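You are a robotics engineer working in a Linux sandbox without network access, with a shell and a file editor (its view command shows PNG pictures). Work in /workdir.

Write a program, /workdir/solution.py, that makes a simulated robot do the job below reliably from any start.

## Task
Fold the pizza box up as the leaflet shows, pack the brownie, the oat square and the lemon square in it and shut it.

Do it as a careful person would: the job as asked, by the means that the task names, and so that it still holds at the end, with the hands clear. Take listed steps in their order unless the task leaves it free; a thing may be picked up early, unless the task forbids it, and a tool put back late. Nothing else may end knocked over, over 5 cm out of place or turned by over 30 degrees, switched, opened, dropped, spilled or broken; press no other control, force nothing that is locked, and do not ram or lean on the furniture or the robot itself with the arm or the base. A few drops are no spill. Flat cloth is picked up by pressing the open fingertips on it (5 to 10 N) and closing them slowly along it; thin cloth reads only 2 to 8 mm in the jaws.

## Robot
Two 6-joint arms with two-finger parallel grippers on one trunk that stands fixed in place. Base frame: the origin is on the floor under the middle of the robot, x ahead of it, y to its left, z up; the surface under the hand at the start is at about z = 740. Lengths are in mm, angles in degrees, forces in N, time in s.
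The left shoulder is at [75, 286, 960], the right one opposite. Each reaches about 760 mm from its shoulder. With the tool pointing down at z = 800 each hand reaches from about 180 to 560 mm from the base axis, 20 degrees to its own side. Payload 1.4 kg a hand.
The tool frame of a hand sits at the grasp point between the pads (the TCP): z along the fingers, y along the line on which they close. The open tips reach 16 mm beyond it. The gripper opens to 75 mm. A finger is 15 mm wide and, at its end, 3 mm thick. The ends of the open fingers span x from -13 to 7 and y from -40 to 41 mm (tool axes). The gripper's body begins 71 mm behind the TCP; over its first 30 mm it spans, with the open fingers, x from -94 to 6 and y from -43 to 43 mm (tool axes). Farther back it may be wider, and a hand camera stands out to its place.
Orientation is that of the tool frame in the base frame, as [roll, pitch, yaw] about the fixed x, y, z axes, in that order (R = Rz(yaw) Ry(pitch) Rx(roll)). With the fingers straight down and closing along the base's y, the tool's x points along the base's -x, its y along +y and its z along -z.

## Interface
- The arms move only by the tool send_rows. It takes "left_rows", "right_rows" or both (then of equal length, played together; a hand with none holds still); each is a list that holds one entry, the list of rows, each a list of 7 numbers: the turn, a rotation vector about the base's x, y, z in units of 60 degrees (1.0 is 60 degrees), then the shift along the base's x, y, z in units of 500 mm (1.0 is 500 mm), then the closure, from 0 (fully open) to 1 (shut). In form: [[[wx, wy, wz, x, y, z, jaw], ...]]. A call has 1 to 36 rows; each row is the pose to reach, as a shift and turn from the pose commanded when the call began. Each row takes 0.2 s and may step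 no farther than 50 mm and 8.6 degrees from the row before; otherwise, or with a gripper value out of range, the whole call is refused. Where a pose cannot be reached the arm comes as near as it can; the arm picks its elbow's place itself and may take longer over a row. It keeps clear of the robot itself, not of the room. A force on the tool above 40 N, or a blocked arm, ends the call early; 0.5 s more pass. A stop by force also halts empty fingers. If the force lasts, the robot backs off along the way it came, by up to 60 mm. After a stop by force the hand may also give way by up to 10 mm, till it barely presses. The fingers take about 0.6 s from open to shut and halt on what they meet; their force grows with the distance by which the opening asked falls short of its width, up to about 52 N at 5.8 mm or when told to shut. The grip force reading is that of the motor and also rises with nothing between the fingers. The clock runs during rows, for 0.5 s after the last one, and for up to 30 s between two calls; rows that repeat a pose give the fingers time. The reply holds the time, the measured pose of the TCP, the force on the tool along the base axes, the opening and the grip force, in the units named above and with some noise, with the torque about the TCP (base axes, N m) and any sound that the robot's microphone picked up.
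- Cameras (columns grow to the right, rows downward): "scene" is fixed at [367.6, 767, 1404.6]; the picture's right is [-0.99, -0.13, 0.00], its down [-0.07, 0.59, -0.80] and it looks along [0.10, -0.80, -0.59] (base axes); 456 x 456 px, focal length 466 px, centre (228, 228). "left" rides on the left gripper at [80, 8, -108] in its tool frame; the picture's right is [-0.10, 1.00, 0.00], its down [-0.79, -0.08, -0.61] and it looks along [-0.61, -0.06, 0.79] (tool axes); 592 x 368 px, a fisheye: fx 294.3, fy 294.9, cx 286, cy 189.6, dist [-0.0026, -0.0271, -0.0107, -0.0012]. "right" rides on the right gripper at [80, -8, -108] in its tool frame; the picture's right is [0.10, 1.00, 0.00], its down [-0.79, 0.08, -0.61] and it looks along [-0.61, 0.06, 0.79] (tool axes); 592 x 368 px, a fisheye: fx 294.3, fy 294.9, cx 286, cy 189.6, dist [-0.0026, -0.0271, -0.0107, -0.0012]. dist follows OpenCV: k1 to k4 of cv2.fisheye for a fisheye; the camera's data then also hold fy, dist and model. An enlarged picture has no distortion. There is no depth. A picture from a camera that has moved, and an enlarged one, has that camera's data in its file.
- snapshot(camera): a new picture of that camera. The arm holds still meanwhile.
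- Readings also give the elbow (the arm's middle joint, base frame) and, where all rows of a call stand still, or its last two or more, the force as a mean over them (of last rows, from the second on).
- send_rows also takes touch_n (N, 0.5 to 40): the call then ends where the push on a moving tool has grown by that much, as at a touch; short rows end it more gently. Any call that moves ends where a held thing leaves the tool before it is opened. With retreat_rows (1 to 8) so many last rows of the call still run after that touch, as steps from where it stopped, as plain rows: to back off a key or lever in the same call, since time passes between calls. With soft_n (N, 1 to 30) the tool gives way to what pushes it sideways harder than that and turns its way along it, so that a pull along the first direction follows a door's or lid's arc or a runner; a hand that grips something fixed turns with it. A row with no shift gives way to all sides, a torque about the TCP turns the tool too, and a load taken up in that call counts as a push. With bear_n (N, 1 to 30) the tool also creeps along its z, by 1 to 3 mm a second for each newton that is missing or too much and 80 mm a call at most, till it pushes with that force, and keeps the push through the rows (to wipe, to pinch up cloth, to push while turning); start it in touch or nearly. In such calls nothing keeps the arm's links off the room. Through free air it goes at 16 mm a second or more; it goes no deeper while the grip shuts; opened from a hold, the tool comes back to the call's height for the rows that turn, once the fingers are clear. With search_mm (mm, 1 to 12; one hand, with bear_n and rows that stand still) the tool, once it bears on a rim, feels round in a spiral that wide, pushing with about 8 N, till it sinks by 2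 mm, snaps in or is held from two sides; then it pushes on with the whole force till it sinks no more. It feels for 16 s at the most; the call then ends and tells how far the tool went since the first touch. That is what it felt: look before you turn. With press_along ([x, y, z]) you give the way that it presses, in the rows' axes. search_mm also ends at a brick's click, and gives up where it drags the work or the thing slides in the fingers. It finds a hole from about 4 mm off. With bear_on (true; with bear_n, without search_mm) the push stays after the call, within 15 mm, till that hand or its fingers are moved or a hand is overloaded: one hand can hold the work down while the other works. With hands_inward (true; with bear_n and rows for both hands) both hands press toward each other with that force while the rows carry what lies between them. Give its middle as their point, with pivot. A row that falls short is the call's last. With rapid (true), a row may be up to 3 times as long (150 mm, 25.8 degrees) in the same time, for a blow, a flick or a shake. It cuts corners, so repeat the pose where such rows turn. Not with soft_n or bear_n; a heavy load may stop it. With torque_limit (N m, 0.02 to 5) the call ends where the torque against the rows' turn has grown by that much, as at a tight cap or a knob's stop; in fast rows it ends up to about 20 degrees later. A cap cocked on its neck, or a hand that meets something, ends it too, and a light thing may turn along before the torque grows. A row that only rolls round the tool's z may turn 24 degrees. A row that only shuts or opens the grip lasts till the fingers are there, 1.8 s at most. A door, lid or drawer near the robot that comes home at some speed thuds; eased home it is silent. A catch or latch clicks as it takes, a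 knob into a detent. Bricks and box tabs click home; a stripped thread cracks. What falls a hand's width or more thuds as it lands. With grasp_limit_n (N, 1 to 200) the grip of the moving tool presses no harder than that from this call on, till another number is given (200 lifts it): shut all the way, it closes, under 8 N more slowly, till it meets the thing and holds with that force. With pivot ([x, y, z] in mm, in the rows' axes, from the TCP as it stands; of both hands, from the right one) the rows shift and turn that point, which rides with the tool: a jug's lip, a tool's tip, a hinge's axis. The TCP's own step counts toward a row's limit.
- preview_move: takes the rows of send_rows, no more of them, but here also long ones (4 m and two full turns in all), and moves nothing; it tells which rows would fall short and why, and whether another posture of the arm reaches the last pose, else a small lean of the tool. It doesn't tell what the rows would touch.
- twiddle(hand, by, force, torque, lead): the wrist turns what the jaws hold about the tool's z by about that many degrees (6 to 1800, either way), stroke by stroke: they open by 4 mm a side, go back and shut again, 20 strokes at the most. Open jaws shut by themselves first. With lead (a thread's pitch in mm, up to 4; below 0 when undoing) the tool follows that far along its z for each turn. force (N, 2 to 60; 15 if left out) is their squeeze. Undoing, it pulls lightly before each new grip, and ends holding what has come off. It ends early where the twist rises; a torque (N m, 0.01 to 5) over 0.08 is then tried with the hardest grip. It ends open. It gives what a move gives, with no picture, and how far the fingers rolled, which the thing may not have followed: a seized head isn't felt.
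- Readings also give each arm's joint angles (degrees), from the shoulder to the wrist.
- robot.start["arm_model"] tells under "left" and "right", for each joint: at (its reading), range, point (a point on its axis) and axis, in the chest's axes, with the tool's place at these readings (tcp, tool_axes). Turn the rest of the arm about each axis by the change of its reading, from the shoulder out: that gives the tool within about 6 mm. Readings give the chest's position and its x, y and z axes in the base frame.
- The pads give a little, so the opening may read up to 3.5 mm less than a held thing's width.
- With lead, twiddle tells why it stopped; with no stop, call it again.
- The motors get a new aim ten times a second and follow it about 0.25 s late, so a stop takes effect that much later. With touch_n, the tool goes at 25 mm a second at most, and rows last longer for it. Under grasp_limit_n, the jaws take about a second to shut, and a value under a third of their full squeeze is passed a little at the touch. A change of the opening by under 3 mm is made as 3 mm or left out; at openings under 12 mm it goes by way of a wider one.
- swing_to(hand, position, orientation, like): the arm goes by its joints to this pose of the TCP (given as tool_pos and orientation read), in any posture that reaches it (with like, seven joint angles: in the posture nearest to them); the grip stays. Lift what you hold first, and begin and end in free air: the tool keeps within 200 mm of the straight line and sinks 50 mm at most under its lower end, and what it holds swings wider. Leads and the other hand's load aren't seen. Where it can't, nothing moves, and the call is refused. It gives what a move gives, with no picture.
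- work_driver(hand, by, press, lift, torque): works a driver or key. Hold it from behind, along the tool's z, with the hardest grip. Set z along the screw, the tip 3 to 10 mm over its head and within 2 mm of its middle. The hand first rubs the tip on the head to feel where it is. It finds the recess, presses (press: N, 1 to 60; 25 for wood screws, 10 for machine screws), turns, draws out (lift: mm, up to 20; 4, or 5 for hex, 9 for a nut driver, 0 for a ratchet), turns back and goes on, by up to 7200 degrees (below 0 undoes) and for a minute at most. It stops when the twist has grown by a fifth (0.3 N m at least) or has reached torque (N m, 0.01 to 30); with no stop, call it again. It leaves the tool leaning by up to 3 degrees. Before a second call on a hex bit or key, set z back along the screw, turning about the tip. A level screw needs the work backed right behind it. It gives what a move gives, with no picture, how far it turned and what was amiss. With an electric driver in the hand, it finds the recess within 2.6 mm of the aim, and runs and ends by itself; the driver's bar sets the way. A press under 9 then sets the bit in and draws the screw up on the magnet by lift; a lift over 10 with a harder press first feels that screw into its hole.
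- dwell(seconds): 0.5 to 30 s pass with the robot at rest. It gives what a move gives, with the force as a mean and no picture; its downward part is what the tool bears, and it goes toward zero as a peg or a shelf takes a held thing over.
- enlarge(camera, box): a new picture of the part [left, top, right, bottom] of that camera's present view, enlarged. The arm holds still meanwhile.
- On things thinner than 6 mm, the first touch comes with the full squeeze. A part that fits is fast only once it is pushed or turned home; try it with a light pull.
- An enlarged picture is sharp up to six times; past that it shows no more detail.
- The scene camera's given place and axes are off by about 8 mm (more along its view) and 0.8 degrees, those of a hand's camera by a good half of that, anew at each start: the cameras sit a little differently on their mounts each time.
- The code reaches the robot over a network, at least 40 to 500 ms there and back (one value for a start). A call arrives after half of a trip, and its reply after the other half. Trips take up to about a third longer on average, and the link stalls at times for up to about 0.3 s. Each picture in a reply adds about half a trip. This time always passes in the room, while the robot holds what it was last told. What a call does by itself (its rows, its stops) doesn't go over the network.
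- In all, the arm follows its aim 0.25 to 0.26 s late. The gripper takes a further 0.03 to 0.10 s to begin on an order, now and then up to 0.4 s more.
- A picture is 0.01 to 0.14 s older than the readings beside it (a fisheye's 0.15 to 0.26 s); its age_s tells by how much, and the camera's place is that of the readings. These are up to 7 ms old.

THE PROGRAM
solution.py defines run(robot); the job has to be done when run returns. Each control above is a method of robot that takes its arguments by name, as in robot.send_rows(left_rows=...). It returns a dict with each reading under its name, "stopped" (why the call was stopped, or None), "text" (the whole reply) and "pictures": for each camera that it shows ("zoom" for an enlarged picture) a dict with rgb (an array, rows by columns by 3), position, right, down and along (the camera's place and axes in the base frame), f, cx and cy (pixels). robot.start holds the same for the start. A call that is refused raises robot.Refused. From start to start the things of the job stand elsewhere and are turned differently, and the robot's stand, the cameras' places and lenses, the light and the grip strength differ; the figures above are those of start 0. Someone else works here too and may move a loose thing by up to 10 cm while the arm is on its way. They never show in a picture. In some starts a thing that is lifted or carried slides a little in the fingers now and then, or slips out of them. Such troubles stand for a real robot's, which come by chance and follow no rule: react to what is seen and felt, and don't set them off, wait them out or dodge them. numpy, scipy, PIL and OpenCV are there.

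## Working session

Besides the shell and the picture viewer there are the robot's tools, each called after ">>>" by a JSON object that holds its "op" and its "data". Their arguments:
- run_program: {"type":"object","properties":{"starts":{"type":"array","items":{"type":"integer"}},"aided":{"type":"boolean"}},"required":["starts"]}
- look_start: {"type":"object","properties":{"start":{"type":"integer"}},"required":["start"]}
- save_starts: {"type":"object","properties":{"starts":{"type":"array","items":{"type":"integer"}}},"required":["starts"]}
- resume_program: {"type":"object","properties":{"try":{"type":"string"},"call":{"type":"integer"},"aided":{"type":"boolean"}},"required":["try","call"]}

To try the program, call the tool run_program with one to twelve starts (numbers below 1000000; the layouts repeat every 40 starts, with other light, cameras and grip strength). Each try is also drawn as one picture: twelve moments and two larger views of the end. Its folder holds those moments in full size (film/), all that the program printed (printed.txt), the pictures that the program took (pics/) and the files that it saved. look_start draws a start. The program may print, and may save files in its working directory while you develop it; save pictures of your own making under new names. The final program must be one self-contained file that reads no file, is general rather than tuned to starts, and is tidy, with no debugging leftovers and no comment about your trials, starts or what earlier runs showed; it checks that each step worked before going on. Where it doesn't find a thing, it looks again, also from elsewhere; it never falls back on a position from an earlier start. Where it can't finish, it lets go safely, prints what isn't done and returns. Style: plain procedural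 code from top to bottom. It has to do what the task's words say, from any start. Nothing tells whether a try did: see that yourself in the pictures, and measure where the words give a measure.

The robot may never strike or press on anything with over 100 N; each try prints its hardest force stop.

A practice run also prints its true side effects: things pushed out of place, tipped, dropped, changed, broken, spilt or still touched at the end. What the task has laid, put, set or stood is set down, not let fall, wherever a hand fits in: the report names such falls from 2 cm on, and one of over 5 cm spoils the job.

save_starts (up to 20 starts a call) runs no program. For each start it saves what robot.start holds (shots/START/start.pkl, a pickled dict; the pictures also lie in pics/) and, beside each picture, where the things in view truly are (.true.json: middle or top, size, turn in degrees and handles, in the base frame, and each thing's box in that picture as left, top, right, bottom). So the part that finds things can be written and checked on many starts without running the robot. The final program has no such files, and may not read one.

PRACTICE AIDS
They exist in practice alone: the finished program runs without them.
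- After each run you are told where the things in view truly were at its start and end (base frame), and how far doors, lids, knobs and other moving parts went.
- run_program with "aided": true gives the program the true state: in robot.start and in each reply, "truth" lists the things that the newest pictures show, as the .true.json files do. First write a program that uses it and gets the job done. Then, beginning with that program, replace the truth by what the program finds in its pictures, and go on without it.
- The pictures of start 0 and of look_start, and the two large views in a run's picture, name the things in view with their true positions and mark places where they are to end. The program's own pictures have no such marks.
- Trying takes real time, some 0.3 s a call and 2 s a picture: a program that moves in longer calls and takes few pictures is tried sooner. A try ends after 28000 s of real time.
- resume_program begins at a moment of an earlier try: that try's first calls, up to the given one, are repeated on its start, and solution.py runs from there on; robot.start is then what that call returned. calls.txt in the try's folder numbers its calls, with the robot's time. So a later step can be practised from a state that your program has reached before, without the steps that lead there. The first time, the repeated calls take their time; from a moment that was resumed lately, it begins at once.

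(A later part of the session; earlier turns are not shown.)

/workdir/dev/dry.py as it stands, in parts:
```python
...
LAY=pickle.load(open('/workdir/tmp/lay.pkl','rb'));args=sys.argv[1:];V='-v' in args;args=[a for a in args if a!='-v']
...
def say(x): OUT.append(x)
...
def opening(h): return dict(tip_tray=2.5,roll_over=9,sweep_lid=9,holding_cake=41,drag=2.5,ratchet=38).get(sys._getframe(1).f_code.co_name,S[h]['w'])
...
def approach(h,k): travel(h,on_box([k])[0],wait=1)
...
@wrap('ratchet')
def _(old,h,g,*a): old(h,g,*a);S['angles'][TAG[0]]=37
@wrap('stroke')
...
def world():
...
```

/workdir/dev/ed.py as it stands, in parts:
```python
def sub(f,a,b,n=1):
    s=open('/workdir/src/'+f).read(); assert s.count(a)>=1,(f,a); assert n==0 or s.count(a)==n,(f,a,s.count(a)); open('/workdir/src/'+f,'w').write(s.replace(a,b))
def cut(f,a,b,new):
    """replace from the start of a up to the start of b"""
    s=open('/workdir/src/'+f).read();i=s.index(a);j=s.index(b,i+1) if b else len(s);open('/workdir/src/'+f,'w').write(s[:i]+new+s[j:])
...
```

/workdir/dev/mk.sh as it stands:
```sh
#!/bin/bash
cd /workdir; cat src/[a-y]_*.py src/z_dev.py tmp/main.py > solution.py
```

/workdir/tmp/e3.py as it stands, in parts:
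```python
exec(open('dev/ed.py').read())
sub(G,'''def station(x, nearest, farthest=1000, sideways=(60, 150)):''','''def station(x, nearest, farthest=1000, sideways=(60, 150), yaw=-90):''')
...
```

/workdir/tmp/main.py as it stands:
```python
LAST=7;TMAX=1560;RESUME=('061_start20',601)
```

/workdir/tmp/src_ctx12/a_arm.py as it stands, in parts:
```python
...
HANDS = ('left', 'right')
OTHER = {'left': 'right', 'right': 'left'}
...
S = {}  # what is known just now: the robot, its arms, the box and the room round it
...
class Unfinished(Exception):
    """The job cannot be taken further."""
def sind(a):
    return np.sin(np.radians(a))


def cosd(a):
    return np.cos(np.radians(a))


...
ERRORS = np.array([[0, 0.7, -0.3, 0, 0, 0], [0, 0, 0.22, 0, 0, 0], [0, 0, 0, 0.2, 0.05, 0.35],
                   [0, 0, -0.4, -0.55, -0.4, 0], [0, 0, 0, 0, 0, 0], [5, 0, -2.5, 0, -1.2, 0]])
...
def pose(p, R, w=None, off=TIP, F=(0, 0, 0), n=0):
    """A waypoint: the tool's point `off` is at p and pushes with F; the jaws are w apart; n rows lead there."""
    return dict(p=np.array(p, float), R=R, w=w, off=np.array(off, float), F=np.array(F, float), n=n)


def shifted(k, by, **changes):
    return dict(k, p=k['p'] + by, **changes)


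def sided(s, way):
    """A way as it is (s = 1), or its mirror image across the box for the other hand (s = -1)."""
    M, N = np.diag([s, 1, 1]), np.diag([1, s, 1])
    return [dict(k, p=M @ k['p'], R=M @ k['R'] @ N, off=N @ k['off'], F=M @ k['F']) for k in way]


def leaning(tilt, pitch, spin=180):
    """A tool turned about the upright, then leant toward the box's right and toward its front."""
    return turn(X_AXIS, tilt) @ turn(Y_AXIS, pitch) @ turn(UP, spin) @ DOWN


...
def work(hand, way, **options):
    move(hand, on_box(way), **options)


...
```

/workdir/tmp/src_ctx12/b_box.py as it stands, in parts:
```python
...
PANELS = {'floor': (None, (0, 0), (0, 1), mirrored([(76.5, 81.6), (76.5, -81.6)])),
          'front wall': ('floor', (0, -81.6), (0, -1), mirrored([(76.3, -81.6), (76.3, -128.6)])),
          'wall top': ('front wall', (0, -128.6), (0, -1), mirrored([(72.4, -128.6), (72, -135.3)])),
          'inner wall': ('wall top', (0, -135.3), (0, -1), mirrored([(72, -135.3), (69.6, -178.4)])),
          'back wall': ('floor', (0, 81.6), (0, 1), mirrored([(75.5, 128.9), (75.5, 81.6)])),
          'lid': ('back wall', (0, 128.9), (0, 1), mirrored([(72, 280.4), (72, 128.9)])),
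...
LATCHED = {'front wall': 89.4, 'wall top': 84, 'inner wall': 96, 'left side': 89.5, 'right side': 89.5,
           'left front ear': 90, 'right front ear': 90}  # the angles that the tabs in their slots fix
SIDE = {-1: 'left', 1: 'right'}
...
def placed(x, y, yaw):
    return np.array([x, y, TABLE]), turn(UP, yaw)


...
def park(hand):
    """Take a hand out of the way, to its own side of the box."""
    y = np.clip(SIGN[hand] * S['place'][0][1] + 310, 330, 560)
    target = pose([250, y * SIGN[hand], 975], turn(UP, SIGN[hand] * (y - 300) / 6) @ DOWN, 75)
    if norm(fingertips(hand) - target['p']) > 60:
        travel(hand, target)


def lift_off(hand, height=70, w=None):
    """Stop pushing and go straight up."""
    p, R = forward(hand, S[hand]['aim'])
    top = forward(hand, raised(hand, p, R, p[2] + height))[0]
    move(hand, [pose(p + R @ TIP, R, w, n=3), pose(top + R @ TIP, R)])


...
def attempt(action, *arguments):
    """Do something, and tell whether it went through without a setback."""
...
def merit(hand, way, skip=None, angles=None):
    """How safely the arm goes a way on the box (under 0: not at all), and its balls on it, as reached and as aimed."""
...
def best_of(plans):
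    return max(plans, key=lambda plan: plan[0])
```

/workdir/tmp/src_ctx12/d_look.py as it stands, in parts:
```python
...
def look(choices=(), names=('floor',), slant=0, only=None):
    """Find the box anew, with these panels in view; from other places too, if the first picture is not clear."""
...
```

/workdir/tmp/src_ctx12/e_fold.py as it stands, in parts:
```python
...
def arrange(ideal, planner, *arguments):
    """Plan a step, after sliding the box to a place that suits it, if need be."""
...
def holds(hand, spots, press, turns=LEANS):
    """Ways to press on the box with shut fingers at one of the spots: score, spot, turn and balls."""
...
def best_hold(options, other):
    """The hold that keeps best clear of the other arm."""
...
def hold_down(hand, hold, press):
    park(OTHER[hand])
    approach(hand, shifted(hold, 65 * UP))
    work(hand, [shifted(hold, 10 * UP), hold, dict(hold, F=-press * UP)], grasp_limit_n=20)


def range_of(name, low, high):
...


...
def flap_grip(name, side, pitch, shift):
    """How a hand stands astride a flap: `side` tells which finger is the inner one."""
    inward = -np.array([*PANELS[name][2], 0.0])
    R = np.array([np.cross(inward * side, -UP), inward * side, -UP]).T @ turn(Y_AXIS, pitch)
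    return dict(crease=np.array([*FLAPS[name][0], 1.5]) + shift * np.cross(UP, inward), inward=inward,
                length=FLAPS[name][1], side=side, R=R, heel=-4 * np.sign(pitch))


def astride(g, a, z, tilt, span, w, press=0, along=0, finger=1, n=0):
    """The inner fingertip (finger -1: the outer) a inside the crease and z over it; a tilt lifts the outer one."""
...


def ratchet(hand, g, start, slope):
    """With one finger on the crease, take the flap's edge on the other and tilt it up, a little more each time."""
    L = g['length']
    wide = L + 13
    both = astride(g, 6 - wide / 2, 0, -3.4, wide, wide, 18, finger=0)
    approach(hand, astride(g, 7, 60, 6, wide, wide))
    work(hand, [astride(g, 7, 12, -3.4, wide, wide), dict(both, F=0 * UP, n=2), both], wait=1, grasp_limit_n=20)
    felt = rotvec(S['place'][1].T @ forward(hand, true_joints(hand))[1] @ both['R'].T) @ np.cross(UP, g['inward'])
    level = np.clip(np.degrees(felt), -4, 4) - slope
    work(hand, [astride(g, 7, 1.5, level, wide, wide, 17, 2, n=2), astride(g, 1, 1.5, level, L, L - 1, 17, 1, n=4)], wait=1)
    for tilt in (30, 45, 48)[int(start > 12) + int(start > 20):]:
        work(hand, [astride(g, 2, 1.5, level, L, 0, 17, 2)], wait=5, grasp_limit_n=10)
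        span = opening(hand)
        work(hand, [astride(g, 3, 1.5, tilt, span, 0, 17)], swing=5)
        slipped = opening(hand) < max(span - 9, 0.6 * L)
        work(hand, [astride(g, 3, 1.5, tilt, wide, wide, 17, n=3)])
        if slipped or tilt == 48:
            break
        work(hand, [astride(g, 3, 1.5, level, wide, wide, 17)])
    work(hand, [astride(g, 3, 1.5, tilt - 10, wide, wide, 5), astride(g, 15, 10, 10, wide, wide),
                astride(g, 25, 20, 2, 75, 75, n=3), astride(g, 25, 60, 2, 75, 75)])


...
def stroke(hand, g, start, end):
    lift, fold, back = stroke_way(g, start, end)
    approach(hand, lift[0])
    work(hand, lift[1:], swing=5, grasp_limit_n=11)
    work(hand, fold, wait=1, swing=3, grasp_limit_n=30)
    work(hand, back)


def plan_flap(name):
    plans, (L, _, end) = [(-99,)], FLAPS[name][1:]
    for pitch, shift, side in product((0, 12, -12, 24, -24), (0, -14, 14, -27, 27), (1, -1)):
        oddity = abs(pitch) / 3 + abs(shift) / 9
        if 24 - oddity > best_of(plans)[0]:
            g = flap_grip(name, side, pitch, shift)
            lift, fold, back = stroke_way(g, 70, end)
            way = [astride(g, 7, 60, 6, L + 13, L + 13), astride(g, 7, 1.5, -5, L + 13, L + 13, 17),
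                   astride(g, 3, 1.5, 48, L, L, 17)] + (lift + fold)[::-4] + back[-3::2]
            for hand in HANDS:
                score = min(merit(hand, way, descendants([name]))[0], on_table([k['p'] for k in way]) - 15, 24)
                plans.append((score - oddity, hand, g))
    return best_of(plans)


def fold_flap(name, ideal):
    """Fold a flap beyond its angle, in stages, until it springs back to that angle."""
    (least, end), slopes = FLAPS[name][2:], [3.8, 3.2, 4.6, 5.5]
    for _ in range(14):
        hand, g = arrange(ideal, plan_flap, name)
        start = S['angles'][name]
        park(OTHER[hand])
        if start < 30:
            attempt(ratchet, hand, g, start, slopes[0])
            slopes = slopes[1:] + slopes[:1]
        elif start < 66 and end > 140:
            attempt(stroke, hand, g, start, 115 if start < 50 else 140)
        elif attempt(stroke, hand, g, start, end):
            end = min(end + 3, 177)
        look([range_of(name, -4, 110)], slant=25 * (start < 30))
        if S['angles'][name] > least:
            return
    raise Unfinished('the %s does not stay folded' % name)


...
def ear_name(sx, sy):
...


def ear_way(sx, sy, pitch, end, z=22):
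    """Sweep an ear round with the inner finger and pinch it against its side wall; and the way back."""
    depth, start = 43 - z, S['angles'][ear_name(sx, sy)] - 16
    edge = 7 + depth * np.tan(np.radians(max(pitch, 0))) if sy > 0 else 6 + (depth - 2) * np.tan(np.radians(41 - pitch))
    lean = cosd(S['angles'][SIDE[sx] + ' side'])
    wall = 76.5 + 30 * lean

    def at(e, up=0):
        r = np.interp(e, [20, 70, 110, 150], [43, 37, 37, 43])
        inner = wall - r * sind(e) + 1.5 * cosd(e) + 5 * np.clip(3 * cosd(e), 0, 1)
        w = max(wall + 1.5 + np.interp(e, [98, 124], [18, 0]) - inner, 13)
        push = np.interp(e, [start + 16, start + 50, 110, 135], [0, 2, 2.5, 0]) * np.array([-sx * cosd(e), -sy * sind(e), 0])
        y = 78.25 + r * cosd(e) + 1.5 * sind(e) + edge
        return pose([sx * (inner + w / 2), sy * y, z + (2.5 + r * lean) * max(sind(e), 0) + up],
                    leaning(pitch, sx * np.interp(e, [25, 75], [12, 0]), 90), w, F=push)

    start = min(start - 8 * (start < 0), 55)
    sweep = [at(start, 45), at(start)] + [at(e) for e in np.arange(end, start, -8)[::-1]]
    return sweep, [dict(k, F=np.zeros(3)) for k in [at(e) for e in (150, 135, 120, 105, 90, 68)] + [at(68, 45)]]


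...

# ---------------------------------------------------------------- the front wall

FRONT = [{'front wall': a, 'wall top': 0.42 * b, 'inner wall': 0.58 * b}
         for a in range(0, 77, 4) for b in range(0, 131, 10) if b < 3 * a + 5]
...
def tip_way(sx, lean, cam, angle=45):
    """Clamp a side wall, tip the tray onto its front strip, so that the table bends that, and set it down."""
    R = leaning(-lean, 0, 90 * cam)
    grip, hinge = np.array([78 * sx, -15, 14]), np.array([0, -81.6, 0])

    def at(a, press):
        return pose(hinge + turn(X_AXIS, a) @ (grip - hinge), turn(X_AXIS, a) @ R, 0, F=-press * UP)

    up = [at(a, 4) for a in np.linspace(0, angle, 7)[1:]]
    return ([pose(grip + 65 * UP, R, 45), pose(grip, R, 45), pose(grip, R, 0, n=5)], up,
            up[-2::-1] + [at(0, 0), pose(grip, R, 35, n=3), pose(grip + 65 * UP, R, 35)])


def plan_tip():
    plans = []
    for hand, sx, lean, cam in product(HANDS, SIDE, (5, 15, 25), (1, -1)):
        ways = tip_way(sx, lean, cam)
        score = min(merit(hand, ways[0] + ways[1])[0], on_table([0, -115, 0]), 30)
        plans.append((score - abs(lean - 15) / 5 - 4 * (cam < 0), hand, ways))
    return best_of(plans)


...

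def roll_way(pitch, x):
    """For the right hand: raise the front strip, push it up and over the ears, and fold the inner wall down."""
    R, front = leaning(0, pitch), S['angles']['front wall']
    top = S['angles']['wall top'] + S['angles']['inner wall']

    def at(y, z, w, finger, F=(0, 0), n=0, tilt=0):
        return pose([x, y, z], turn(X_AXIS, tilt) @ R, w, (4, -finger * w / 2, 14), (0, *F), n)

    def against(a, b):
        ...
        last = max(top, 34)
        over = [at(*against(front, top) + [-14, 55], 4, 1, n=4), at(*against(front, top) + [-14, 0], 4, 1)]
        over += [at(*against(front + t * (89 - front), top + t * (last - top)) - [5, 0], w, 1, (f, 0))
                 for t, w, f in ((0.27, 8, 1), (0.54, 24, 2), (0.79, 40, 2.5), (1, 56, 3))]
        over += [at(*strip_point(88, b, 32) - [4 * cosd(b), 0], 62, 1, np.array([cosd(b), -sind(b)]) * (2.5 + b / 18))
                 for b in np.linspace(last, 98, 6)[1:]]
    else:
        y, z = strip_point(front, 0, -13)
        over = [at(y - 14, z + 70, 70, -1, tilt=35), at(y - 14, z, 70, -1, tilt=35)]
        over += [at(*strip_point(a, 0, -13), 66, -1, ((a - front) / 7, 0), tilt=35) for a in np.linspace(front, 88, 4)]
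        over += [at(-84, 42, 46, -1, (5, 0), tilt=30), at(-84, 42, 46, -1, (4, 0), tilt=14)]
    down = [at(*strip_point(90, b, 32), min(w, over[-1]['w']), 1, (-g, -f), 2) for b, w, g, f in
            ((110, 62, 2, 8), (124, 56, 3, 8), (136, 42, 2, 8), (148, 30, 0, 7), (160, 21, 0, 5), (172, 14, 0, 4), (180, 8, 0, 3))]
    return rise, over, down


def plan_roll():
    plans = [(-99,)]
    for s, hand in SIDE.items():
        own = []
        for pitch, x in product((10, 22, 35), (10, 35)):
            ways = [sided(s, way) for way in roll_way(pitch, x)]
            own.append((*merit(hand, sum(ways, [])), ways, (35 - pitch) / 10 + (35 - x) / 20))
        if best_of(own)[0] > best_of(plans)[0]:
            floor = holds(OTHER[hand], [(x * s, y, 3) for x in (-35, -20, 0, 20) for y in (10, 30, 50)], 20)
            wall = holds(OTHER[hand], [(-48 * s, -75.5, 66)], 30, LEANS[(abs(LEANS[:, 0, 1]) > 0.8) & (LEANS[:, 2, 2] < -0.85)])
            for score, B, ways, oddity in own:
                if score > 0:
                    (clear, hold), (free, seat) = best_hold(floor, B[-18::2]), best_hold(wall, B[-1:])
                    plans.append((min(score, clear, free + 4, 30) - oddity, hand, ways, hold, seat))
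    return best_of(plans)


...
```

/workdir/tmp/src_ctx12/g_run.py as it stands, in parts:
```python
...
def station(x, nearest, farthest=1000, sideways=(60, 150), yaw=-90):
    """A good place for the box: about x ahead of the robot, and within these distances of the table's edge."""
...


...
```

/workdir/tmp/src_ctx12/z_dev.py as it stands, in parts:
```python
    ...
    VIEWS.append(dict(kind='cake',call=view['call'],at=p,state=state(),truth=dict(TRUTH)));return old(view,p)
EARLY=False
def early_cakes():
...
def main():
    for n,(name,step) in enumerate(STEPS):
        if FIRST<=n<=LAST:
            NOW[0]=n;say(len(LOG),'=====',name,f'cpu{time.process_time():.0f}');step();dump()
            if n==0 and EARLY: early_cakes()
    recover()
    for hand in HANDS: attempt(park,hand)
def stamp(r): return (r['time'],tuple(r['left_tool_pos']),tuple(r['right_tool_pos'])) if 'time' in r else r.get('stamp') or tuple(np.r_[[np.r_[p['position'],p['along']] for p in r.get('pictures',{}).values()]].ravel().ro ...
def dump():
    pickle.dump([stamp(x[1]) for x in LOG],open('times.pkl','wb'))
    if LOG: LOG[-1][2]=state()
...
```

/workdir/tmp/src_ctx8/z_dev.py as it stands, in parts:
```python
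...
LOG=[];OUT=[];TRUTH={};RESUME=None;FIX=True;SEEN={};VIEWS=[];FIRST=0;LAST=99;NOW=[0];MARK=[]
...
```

```bash
cd /workdir && cat > tmp/e1.py <<'X'
exec(open('dev/ed.py').read())
cut(E,'def ear_way(','# ---------------------------------------------------------------- the front wall','''def push_way(sx, spin, pitch, z=22):
    """Push a front ear most of the way round with the flat of the shut fingers; and the way back."""
    lean, start = cosd(S['angles'][SIDE[sx] + ' side']), min(S['angles'][ear_name(sx, -1)], 0) - 22

    def at(e, up=0, push=1):
        out, ahead = np.array([-sx * sind(e), -cosd(e), 0]), np.array([-sx * cosd(e), sind(e), 0])
        across = sind(spin + e)
        girth = max(20 * across, -7 * across) + 5 * abs(cosd(spin + e)) + 1.5
        hinge = np.array([sx * (76.5 + 30 * lean), -78.25, z + (2.5 + 42 * lean) * max(sind(e), 0) + up])
        return pose(hinge + np.interp(e, [70, 100], [40, 48]) * out - girth * ahead, leaning(pitch, 0, 90 + sx * spin), 0,
                    F=push * np.interp(e, [0, 50], [0, 2.2]) * ahead)

    return [at(start, 45), at(start)] + [at(e) for e in np.arange(114, start, -9)[::-1]] + [
        at(90, 0, 0), at(65, 0, 0), at(38, 0, 0), at(38, 45, 0)]


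def ear_way(sx, sy, start, pitch, end, z=22):
    """Sweep an ear round with the inner finger and pinch it against its side wall; and how to let it go."""
    depth = 43 - z
    edge = 7 + depth * np.tan(np.radians(max(pitch, 0))) if sy > 0 else 6 + (depth - 2) * np.tan(np.radians(41 - pitch))

    def at(e, up=0):
        lean = cosd(S['angles'][SIDE[sx] + ' side']) * np.interp(e, [98, 124], [1, -0.2])
        r, wall = np.interp(e, [20, 70, 110, 150], [43, 37, 37, 43]), 76.5 + 30 * lean
        inner = wall - r * sind(e) + 1.5 * cosd(e) + 5 * np.clip(3 * cosd(e), 0, 1)
        w = max(wall + 1.5 + np.interp(e, [98, 124], [18, 0]) - inner, 13)
        push = np.interp(e, [start + 16, start + 50, 110, 135], [0, 2, 2.5, 0]) * np.array([-sx * cosd(e), -sy * sind(e), 0])
        y = 78.25 + r * cosd(e) + 1.5 * sind(e) + edge
        return pose([sx * (inner + w / 2), sy * y, z + (2.5 + r * lean) * max(sind(e), 0) + up],
                    leaning(pitch, sx * np.interp(e, [25, 75], [12, 0]), 90), w, F=push)

    start = min(start - 16 - 8 * (start < 16), 55)
    sweep = [at(start, 45), at(start)] + [at(e) for e in np.arange(end, start, -8)[::-1]]
    release = [shifted(sweep[-1], [sx * (13 - w) / 2, 0, 0], w=w, n=1) for w in range(20, 70, 7)]
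    return sweep, release + [shifted(release[-1], [3 * sx, 0, 0], w=75, n=2), shifted(release[-1], [3 * sx, 0, 45], w=75, n=0)]


def plan_ear(sx, sy):
    spots = [(-sx * x, -sy * y, 3) for x, y in product((0, 30), (45, 66) if sy < 0 else (45, 108))]
    start, plans = S['angles'][ear_name(sx, sy)], [(-99,)]
    pushes = [(push_way(sx, spin, pitch), abs(spin - 90) / 8 + abs(pitch) / 8)
              for spin, pitch in product((90, 70, 50), (0, -14))] if sy < 0 and start < 40 else []
    for hand in HANDS:
        own = [(*merit(hand, ear_way(sx, sy, 45 if pushes else start, pitch, 166)[0][::2]), pitch) for pitch in (0, 12, 24)]
        if best_of(own)[0] > max(best_of(plans)[0], 0):
            options, first = holds(OTHER[hand], spots, 22), [(99, [], [])]
            if pushes:
                first = [(min(score, 36) - oddity, B, way) for way, oddity in pushes for score, B in [merit(hand, way[::3])]]
            ease, before, push = best_of(first)
            for score, B, pitch in own:
                if min(ease, score) > 0:
                    clear, hold = best_hold(options, np.array([*before, *B]))
                    plans.append((min(min(score, 36) - (pitch / 10 if sy > 0 else (24 - pitch) / 6), clear, ease),
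                                  hand, push, pitch, hold))
    return best_of(plans)


def sweep_ear(sx, sy, end, hand, push, pitch, hold):
    hold_down(OTHER[hand], hold, 22)
    sweep, release = ear_way(sx, sy, 45 if push else S['angles'][ear_name(sx, sy)], pitch, end)
    approach(hand, (push + sweep)[0])
    if push:
        work(hand, push[1:-4])
        work(hand, push[-4:])
    work(hand, sweep[not push:-5], grasp_limit_n=200)
    work(hand, sweep[-5:], wait=1)
    lift_off(OTHER[hand])
    park(OTHER[hand])
    work(hand, release)


def fold_ear(sx, sy, ideal):
    name = ear_name(sx, sy)
    for end in (166, 168, 170, 172, 172):
        attempt(sweep_ear, sx, sy, end, *arrange(ideal, plan_ear, sx, sy))
        look([range_of(name, -20, 110), range_of(SIDE[sx] + ' side', 60, 94), range_of(name, -20, 110)])
        if S['angles'][name] > 82:
            return
    raise Unfinished('the %s does not stay folded' % name)


''')
sub(E,"np.array([78 * sx, -15, 14])","np.array([78 * sx, -15, 20])")
sub(E,"product(HANDS, SIDE, (5, 15, 25), (1, -1))","product(HANDS, SIDE, (5, 12, 18), (1, -1))")
sub(E,'''    for tilt in (30, 45, 48)[int(start > 12) + int(start > 20):]:
        work(hand, [astride(g, 2, 1.5, level, L, 0, 17, 2)], wait=5, grasp_limit_n=10)
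        span = opening(hand)
        work(hand, [astride(g, 3, 1.5, tilt, span, 0, 17)], swing=5)
        slipped = opening(hand) < max(span - 9, 0.6 * L)
        work(hand, [astride(g, 3, 1.5, tilt, wide, wide, 17, n=3)])
        if slipped or tilt == 48:
            break
        work(hand, [astride(g, 3, 1.5, level, wide, wide, 17)])
    work(hand, [astride(g, 3, 1.5, tilt - 10, wide, wide, 5), astride(g, 15, 10, 10, wide, wide),
''','''    for tilt in g['tilts'][sum(start > angle for angle in (12, 20, 30)):]:
        a = 3 if tilt < 50 else 8
        work(hand, [astride(g, a - 1, 1.5, level, L, 0, 17, 2)], wait=5, grasp_limit_n=10)
        span = opening(hand)
        work(hand, [astride(g, a, 1.5, tilt, span, 0, 17)], swing=5)
        slipped = opening(hand) < max(span - 9, 0.6 * L)
        work(hand, [astride(g, a, 1.5, tilt, wide, wide, 17, n=3)])
        if slipped or tilt == g['tilts'][-1]:
            break
        work(hand, [astride(g, 3 + 5 * (tilt > 46), 1.5, level, wide, wide, 17)])
    work(hand, [astride(g, a, 1.5, tilt - 10, wide, wide, 5), astride(g, 15, 10, 10, wide, wide),
''')
sub(E,"astride(g, 1, 1.5, level, L, L - 1, 17, 1, n=4)], wait=1)","astride(g, 1 + 6 * (start > 30), 1.5, level, L, L - 1, 17, 1, n=4)], wait=1)")
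sub(E,"heel=-4 * np.sign(pitch))","heel=-4 * np.sign(pitch), tilts=(30, 45, 48, 57)[:3 + (name == 'lid flap')])")
sub(E,"astride(g, 3, 1.5, 48, L, L, 17)] + (lift","astride(g, 3, 1.5, g['tilts'][-1], L, L, 17)] + (lift")
sub(E,"        if start < 30:\n            attempt(ratchet","        if start < (41 if len(g['tilts']) > 3 else 30):\n            attempt(ratchet")
sub(E,"work(hand, fold, wait=1, swing=3, grasp_limit_n=30)","work(hand, fold, wait=50 if end > 170 and len(g['tilts']) > 3 else 1, swing=3, grasp_limit_n=30)")
sub(E,"def roll_way(pitch, x):","def roll_way(pitch, x, tilt):")
sub(E,"70, -1, tilt=35), at(y - 14, z, 70, -1, tilt=35)]","70, -1, tilt=tilt), at(y - 14, z, 70, -1, tilt=tilt)]")
sub(E,"((a - front) / 7, 0), tilt=35)","((a - front) / 7, 0), tilt=tilt)")
sub(E,"at(-84, 42, 46, -1, (5, 0), tilt=30)","at(-84, 42, 46, -1, (5, 0), tilt=tilt - 5)")
sub(E,'''        for pitch, x in product((10, 22, 35), (10, 35)):
            ways = [sided(s, way) for way in roll_way(pitch, x)]
            own.append((*merit(hand, sum(ways, [])), ways, (35 - pitch) / 10 + (35 - x) / 20))''','''        for pitch, x, tilt in product((10, 22, 35), (10, 35), (35, 24) if sum(map(S['angles'].get, FRONT[0])) >= 128 else [35]):
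            ways = [sided(s, way) for way in roll_way(pitch, x, tilt)]
            own.append((*merit(hand, sum(ways, [])), ways, (35 - pitch) / 10 + (35 - x) / 20 + (35 - tilt) / 3))''')
sub(Z,"f'cpu{time.process_time():.0f}');step();dump()","""f'cpu{time.process_time():.0f}')
            try: step()
            except Unfinished as e:
                if n not in GOON or 'time limit' in str(e): raise
                say(len(LOG),'Unfinished:',e);S['bad']=1
            dump()
            if n==4 and S.get('bad'): break""")
sub(Z,"EARLY=False","EARLY=False;GOON=()")
X
cat dev/ed.py; python3 tmp/e1.py && (time python3 dev/dry.py -v 1-4 1 6 24 34 39 36) 2>&1 | cut -c1-700
```

```text
def sub(f,a,b,n=1):
    s=open('/workdir/src/'+f).read(); assert s.count(a)>=1,(f,a); assert n==0 or s.count(a)==n,(f,a,s.count(a)); open('/workdir/src/'+f,'w').write(s.replace(a,b))
def cut(f,a,b,new):
    """replace from the start of a up to the start of b"""
    s=open('/workdir/src/'+f).read();i=s.index(a);j=s.index(b,i+1) if b else len(s);open('/workdir/src/'+f,'w').write(s[:i]+new+s[j:])
A,B,C,D,E,F,G,Z='a_arm.py b_box.py c_see.py d_look.py e_fold.py f_pack.py g_run.py z_dev.py'.split()
Still running in the background as job /tmp/bash_jobs.1000/26aba2eac697 (pid 13811).
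```

```bash
cd /workdir && kill -- -$(cat /tmp/bash_jobs.1000/26aba2eac697/pid); cat /tmp/bash_jobs.1000/26aba2eac697/stdout | cut -c1-600; tail -22 dev/dry.py
```

```text
def sub(f,a,b,n=1):
    s=open('/workdir/src/'+f).read(); assert s.count(a)>=1,(f,a); assert n==0 or s.count(a)==n,(f,a,s.count(a)); open('/workdir/src/'+f,'w').write(s.replace(a,b))
def cut(f,a,b,new):
    """replace from the start of a up to the start of b"""
    s=open('/workdir/src/'+f).read();i=s.index(a);j=s.index(b,i+1) if b else len(s);open('/workdir/src/'+f,'w').write(s[:i]+new+s[j:])
A,B,C,D,E,F,G,Z='a_arm.py b_box.py c_see.py d_look.py e_fold.py f_pack.py g_run.py z_dev.py'.split()
    S['edge']=e=c[0]-164;C=np.array([L[n]['centre'][:2] for n in('brownie','oat square','lemon square')]);u=np.linalg.svd(C-C.mean(0))[2][0];d=GRID[...,:2]-C.mean(0)
    board=(abs(d@u)<138)&(abs(d@[-u[1],u[0]])<58);cart=np.min([np.hypot(x-c[0]-k,y-c[1]) for k in(0,85,170)],0)<21
    tall=((x>e+560)&(y<c[1]-290))|((x>e+390)&(abs(y-c[1])<50))
    S['things']=[(distances(board|cart|tall),772),(distances(cart|tall),845),(distances(tall),940),(distances(tall&(x>e+520)),1000)]
first,last=map(int,args.pop(0).split('-')) if '-' in args[0] else (1,9)
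for s in map(int,args):
    L=LAY[s];st=pickle.load(open(f'/workdir/shots/{s}/start.pkl','rb'));OUT.clear();T[0]=0;t0=time.process_time()
    class Rb: Refused=KeyError
    S.clear();S.update(robot=Rb,reply=st,errors={h:ERRORS for h in HANDS},margin=6,clicks=0,angles={n:0 for n in PANELS})
    for h in HANDS: take_over(h,75)
    S['cameras']={h:(v['lens'],v['mount']) for h in HANDS for v in[view_of(h,st['pictures'][h])]};world();say(f"[{s}] {fm(spot_of(S['place']))} e{S['edge']:.0f}")
    if first>1: S['angles'].update({'left side':82,'right side':82})
    if first>2: S['angles'].update({n:87 for n in PANELS if 'ear' in n})
    if first>3: S['angles'].update(LATCHED)
    if first>4: S['angles'].update({'lid flap':93,'left lid wing':55,'right lid wing':55})
    if first>5: S['angles'].update({'back wall':36,'lid':11})
    try:
        for n,(name,step) in enumerate(STEPS):
            if first<=n<=last: say(f'|{n}');step()
    except Unfinished as e: say('UNFINISHED '+str(e))
    except Exception: say(traceback.format_exc()[-250:])
    sys.stdout.write(' '.join(OUT)+f' t{T[0]:.0f} cpu{time.process_time()-t0:.0f}\n');sys.stdout.flush()
```

```bash
cd /workdir && sed -i "s/S\['angles'\]\[TAG\[0\]\]=37/S['angles'][TAG[0]]=44/; s/'left side':82,'right side':82/'left side':84,'right side':84/" dev/dry.py && cat > tmp/t_pe.py <<'E'
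import sys;sys.argv=['x','2-2']
exec(open('dev/dry.py').read())
for s in (1,6,39):
    L=LAY[s];st=pickle.load(open(f'/workdir/shots/{s}/start.pkl','rb'))
    S.clear();S.update(reply=st,errors={h:ERRORS for h in HANDS},margin=6,clicks=0,angles={n:0 for n in PANELS});world()
    S['angles'].update({'left side':84,'right side':84})
    x=station(400,140,240,(70,130),-99)[0];sys.stdout.write(f'{s} edge {S["edge"]:.0f} x {x:.0f}\n')
    for y,yaw in ((70,-99),(130,-99),(130,-87),(190,-99)):
        S['place']=placed(x,y,yaw);o=''
        for sx in (-1,1):
            t=time.time()
            for h in HANDS:
                o+=f' {sx}{h[0]}:'+','.join(f'{merit(h,push_way(sx,sp,0)[::3])[0]:.0f}' for sp in (90,70,50))+'/'+f'{merit(h,ear_way(sx,-1,45,0,166)[0][::2])[0]:.0f}'
            o+=f' ={plan_ear(sx,-1)[0]:.0f} ({time.time()-t:.1f}s) '
        sys.stdout.write(f'  {y},{yaw} {o}\n')
E
timeout 100 python3 tmp/t_pe.py 2>&1 | cut -c1-200
```

```text
1 edge 225 x 400
  70,-99  -1l:114,114,114/40 -1r:-196,-110,-32/-126 =23 (0.5s)  1l:-81,25,52/34 1r:107,86,51/33 =-1 (0.7s) 
  130,-99  -1l:114,114,114/40 -1r:-207,-122,-135/-233 =17 (0.2s)  1l:-54,52,50/31 1r:14,10,17/36 =4 (0.7s) 
  130,-87  -1l:114,112,67/25 -1r:-159,-75,-92/-177 =-3 (0.2s)  1l:-107,-20,84/36 1r:46,38,40/36 =18 (0.8s) 
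  190,-99  -1l:98,114,114/40 -1r:-220,-228,-241/-341 =17 (0.2s)  1l:2,84,48/29 1r:-111,-114,-105/8 =-69 (0.3s) 
6 edge 125 x 365
  70,-99  -1l:64,94,67/25 -1r:-211,-124,-39/-97 =21 (0.2s)  1l:-100,6,32/15 1r:36,39,28/15 =11 (0.7s) 
  130,-99  -1l:64,93,67/3 -1r:-221,-135,-105/-206 =-1 (0.3s)  1l:-74,33,30/31 1r:36,41,31/37 =14 (1.0s) 
  130,-87  -1l:47,54,27/13 -1r:-174,-88,-63/-152 =9 (0.3s)  1l:-126,-38,46/33 1r:56,72,47/34 =30 (0.7s) 
  190,-99  -1l:56,82,66/4 -1r:-229,-202,-214/-316 =-0 (0.2s)  1l:-38,37,28/28 1r:-81,-83,-74/41 =-43 (0.3s) 
39 edge 175 x 400
  70,-99  -1l:110,110,114/40 -1r:-196,-110,-32/-126 =3 (0.3s)  1l:-81,25,52/-12 1r:65,67,51/-12 =-99 (0.1s) 
  130,-99  -1l:114,114,114/40 -1r:-207,-122,-135/-233 =17 (0.2s)  1l:-54,52,50/31 1r:14,10,17/36 =4 (0.8s) 
  130,-87  -1l:114,112,67/25 -1r:-159,-75,-92/-177 =-17 (0.2s)  1l:-107,-20,39/32 1r:46,38,39/32 =18 (0.6s) 
  190,-99  -1l:98,114,114/40 -1r:-220,-228,-241/-341 =2 (0.2s)  1l:2,84,48/29 1r:-111,-114,-105/8 =-70 (0.3s) 
```

```bash
cd /workdir && cat > tmp/e1.py <<'X'
exec(open('dev/ed.py').read())
sub(E,"def push_way(sx, spin, pitch, z=22):","def push_way(sx, spin, slant, z=22):")
sub(E,"girth = max(20 * across, -7 * across)","girth = max((20 - slant / 2) * across, -(7 + slant / 3) * across)")
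sub(E,"leaning(pitch, 0, 90 + sx * spin), 0,","leaning(0, sx * slant, 90 + sx * spin), 0,")
sub(E,'''    pushes = [(push_way(sx, spin, pitch), abs(spin - 90) / 8 + abs(pitch) / 8)
              for spin, pitch in product((90, 70, 50), (0, -14))] if sy < 0 and start < 40 else []''','''    pushes = [(push_way(sx, spin, slant), (90 - spin) / 8 + (20 - slant) / 2)
              for spin, slant in product((90, 70, 50), (0, 10, 20))] if sy < 0 and start < 40 else []''')
X
python3 tmp/e1.py; sed -i 's/push_way(sx,sp,0)/push_way(sx,sp,20)/' tmp/t_pe.py; timeout 100 python3 tmp/t_pe.py 2>&1 | cut -c1-200
```

```text
1 edge 225 x 400
  70,-99  -1l:117,115,111/40 -1r:-204,-169,-186/-126 =25 (0.5s)  1l:-111,-26,6/34 1r:106,57,9/33 =21 (0.9s) 
  130,-99  -1l:58,115,111/40 -1r:-265,-276,-293/-233 =29 (0.3s)  1l:-91,15,4/31 1r:106,57,10/36 =21 (0.8s) 
  130,-87  -1l:102,96,43/25 -1r:-202,-218,-237/-177 =14 (0.3s)  1l:-135,-49,55/36 1r:117,115,84/36 =30 (0.7s) 
  190,-99  -1l:30,90,77/40 -1r:-375,-385,-401/-341 =23 (0.2s)  1l:-63,42,3/29 1r:78,56,10/8 =4 (0.6s) 
6 edge 125 x 365
  70,-99  -1l:84,108,56/25 -1r:-217,-140,-156/-97 =21 (0.3s)  1l:-129,-43,-30/15 1r:35,-14,-38/15 =11 (0.9s) 
  130,-99  -1l:62,73,54/3 -1r:-240,-249,-265/-206 =-1 (0.3s)  1l:-110,-24,-33/31 1r:36,-14,-36/37 =26 (0.8s) 
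  130,-87  -1l:29,26,-25/13 -1r:-186,-193,-212/-152 =9 (0.3s)  1l:-153,-66,9/33 1r:71,69,14/34 =30 (0.7s) 
  190,-99  -1l:-21,-2,51/4 -1r:-352,-361,-375/-316 =-0 (0.2s)  1l:-84,-21,-35/28 1r:36,-13,-33/41 =21 (0.7s) 
39 edge 175 x 400
  70,-99  -1l:117,115,111/40 -1r:-204,-169,-186/-126 =15 (0.3s)  1l:-111,-26,6/-12 1r:63,57,9/-12 =-99 (0.1s) 
  130,-99  -1l:101,115,111/40 -1r:-265,-276,-293/-233 =23 (0.2s)  1l:-91,15,4/31 1r:100,57,10/36 =21 (0.9s) 
  130,-87  -1l:102,96,43/25 -1r:-202,-218,-237/-177 =11 (0.2s)  1l:-135,-49,37/32 1r:45,38,37/32 =28 (0.7s) 
  190,-99  -1l:42,71,111/40 -1r:-375,-385,-401/-341 =13 (0.2s)  1l:-63,42,3/29 1r:78,56,10/8 =4 (0.7s) 
```

```bash
cd /workdir && (timeout 150 python3 dev/dry.py -v 2-4 6 2>&1 | cut -c1-900) & (cd /workdir; timeout 150 python3 dev/dry.py -v 2-4 39 2>&1 | cut -c1-900); wait
```

```text
[39] 373,243,-79 e175 |2 drag>385,190,-99 ear(-1, -1):l23/n10 ear(1, -1):r21/n2 ?sweep_ear.lift_off:l room22 apart-8 ?park.travel:l room51 apart-17 !Setback: a pose is beyond the right arm@<lambda>:10,_:38,sweep_ear:1343,work:312,move:308,move_hands:302 ear(1, -1):r21/n2 ?sweep_ear.lift_off:l room22 apart-7 ?park.travel:l room51 apart-16 !Setback: a pose is beyond the right arm@<lambda>:10,_:38,sweep_ear:1343,work:312,move:308,move_hands:302 ear(1, -1):r21/n2 ?sweep_ear.lift_off:l room22 apart-6 ?park.travel:l room51 apart-14 !Setback: a pose is beyond the right arm@<lambda>:10,_:38,sweep_ear:1343,work:312,move:308,move_hands:302 ear(1, -1):r21/n2 ?sweep_ear.lift_off:l room22 apart-5 ?park.travel:l room51 apart-13 !Setback: a pose is beyond the right arm@<lambda>:10,_:38,sweep_ear:1343,work:312,move:308,move_hands:302 ear(1, -1):r21/n2 ?sweep_ear.lift_off:l room22 apart-5 ?park.travel:l 
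[6] 326,218,-101 e125 |2 drag>350,160,-111 ear(-1, -1):l23/n10 drag>350,145,-87 ear(1, -1):r31/n6 ?park.travel:l room32 apart11 ear(-1, 1):l26/n2 ear(1, 1):r21/n2 |3 drag>385,190,-78 tip:l29/n4 drag>400,205,-78 roll:r30/n5 |4 drag>255,175,-78 flap('lid flap',):l10/n42 flap('lid flap',):l10/n40 flap('lid flap',):l10/n40 flap('lid flap',):l10/n40 flap('right lid wing',):l17/n2 flap('right lid wing',):l17/n2 flap('left lid wing',):l17/n2 flap('left lid wing',):l17/n2 t559 cpu71
```

```bash
cd /workdir && cat > tmp/e1.py <<'X'
exec(open('dev/ed.py').read())
sub(E,'''    lift_off(OTHER[hand])
    park(OTHER[hand])
    work(hand, release)
''','''    work(hand, release)
    park(hand)
    lift_off(OTHER[hand])
''')
sub(E,"for w in range(20, 70, 7)]\n    return sweep, release + [shifted(release[-1], [3 * sx, 0, 0], w=75, n=2), shifted(release[-1], [3 * sx, 0, 45], w=75, n=0)]",
"for w in range(20, 64, 7)]\n    return sweep, release + [shifted(release[-1], [2 * sx, 0, 0], w=68, n=2), shifted(release[-1], [2 * sx, 0, 45], w=68, n=0)]")
sub(E,'''        own = [(*merit(hand, ear_way(sx, sy, 45 if pushes else start, pitch, 166)[0][::2]), pitch) for pitch in (0, 12, 24)]
''','''        own = [(*merit(hand, sweep[::2] + release[-2:]), pitch) for pitch in (0, 12, 24)
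               for sweep, release in [ear_way(sx, sy, 45 if pushes else start, pitch, 166)]]
''')
X
python3 tmp/e1.py; cat > tmp/t_pe.py <<'E'
import sys;sys.argv=['x','2-2']
exec(open('dev/dry.py').read())
for s in (6,39):
    L=LAY[s];st=pickle.load(open(f'/workdir/shots/{s}/start.pkl','rb'))
    S.clear();S.update(reply=st,errors={h:ERRORS for h in HANDS},margin=6,clicks=0,angles={n:0 for n in PANELS});world()
    S['angles'].update({'left side':84,'right side':84})
    x=station(400,140,240,(70,130),-99)[0];sys.stdout.write(f'{s} edge {S["edge"]:.0f} x {x:.0f}\n')
    for y,yaw in product((100,145,190),(-111,-99,-87,-75)):
        S['place']=placed(x,y,yaw)
        sys.stdout.write(f'  {y},{yaw} '+' '.join(f'{plan_ear(sx,sy)[0]:.0f}' for sy,sx in product(SIDE,SIDE))+'\n')
    S['angles'].update(LATCHED)
    for x,y,yaw in ((255,175,-78),(255,175,-90),(240,220,-90),(255,130,-90)):
        S['place']=placed(x,y,yaw);g=flap_grip('lid flap',1,0,0);o=''
        for side in (1,-1):
          g=flap_grip('lid flap',side,0,0)
          o+=' | '+','.join(f"{merit('left',[astride(g,3,1.5,t,38,38,17)],['lid flap'])[0]:.0f}" for t in (0,48,53,57))
        sys.stdout.write(f'  tuck {x},{y},{yaw} {plan_flap("lid flap")[0]:.0f} {o}\n')
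E
timeout 100 python3 tmp/t_pe.py 2>&1 | cut -c1-200
```

```text
6 edge 125 x 365
  100,-111 22 -5 13 -99
  100,-99 20 10 23 -99
  100,-87 17 2 26 9
  100,-75 -7 -99 26 11
  145,-111 22 -18 15 -99
  145,-99 -99 5 26 15
  145,-87 -99 21 21 12
  145,-75 -7 26 21 5
  190,-111 17 -29 15 -6
  190,-99 -0 -43 26 1
  190,-87 -99 -74 15 -2
  190,-75 -99 -57 12 -3
  tuck 255,175,-78 10  | 54,26,17,10 | 59,26,17,10
  tuck 255,175,-90 10  | 74,26,17,10 | 31,26,17,10
  tuck 240,220,-90 10  | 76,26,17,10 | 76,26,17,10
  tuck 255,130,-90 8  | 54,26,17,10 | -22,26,17,10
39 edge 175 x 400
  100,-111 25 -5 18 -99
  100,-99 17 4 19 -99
  100,-87 10 -99 36 -99
  100,-75 -3 -99 27 4
  145,-111 19 -8 18 -99
  145,-99 17 -3 19 -99
  145,-87 -9 16 36 2
  145,-75 -17 3 31 -99
  190,-111 17 -37 19 -0
  190,-99 -8 -70 20 2
  190,-87 -21 -58 36 2
  190,-75 -28 8 36 2
  tuck 255,175,-78 10  | 54,26,17,10 | 59,26,17,10
  tuck 255,175,-90 10  | 74,26,17,10 | 31,26,17,10
  tuck 240,220,-90 10  | 76,26,17,10 | 76,26,17,10
  tuck 255,130,-90 8  | 54,26,17,10 | -22,26,17,10
```

```bash
cd /workdir && cat > tmp/e1.py <<'X'
exec(open('dev/ed.py').read())
sub(E,"astride(g, 3, 1.5, g['tilts'][-1], L, L, 17)] + (lift","astride(g, 3, 1.5, 48, L, L, 17)] + (lift")
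cut(E,"    release = [shifted(sweep[-1], [sx * (13","def plan_ear(",'''    outer, side = sweep[-1]['p'] + [6.5 * sx, 0, 0], np.sign(sx * sweep[-1]['R'][0, 1])
    return sweep, [pose(outer + [sx * out, 0, up], leaning(pitch, sx * (w - 13) / 5, 90), w, (0, side * w / 2, 14), n=n)
                   for w, out, up, n in [(w, 0, 0, 1) for w in range(20, 64, 7)] + [(68, 2, 0, 2), (68, 2, 45, 0)]]


''')
sub(E,"for x, y in product((0, 30), (45, 66) if sy < 0 else (45, 108))]","for x, y in product((0, 25, 45), (45, 68) if sy < 0 else (45, 108))]")
X
python3 tmp/e1.py; timeout 100 python3 tmp/t_pe.py 2>&1 | grep -v tuck | cut -c1-200 | paste - - - -
```

```text
6 edge 125 x 365	  100,-111 31 3 25 -99	  100,-99 21 25 32 -99	  100,-87 22 6 36 13
  100,-75 -7 -99 36 19	  145,-111 30 -24 25 4	  145,-99 -99 25 32 19	  145,-87 -99 30 31 19
  145,-75 -9 16 36 10	  190,-111 24 -35 28 24	  190,-99 -0 21 33 6	  190,-87 -99 24 25 13
  190,-75 -99 23 12 13	39 edge 175 x 400	  100,-111 27 20 24 -99	  100,-99 25 9 35 -99
  100,-87 11 -99 36 -99	  100,-75 7 -99 35 4	  145,-111 31 5 29 -99	  145,-99 15 21 35 -99
  145,-87 7 24 36 5	  145,-75 6 3 36 -99	  190,-111 24 -0 32 10	  190,-99 9 4 35 14
  190,-87 7 -4 36 12	  190,-75 -18 8 36 16		
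```

```bash
cd /workdir && (timeout 100 python3 dev/dry.py -v 2-2 6 24 2>&1 | cut -c1-500) & (cd /workdir; timeout 100 python3 dev/dry.py -v 2-3 39 34 2>&1 | cut -c1-500); wait; echo "LAST=7;TMAX=2250;GOON=(3,)" > tmp/main.py; bash dev/mk.sh
```

```text
[39] 373,243,-79 e175 |2 drag>385,205,-99 ear(-1, -1):l17/n17 drag>400,130,-87 ear(1, -1):r26/n4 ear(-1, 1):l36/n2 drag>370,175,-99 ear(1, 1):r22/n12 |3 drag>400,150,-90 tip:l28/n4 roll:r20/n2 t290 cpu16
[34] 347,99,-90 e225 |2 ear(-1, -1):l14/n2 ear(1, -1):r25/n2 ear(-1, 1):l24/n2 ear(1, 1):r21/n2 |3 drag>400,100,-90 tip:l29/n4 roll:r20/n2 t239 cpu12
[6] 326,218,-101 e125 |2 drag>350,160,-111 ear(-1, -1):l23/n10 drag>350,145,-87 ear(1, -1):r31/n6 ear(-1, 1):l21/n2 ear(1, 1):r16/n2 t201 cpu13
[24] 378,63,-122 e125 |2 ear(-1, -1):l26/n2 drag>350,115,-99 ear(1, -1):r15/n30 drag>350,85,-99 ear(-1, 1):l24/n13 ear(1, 1):r16/n2 t185 cpu36
```

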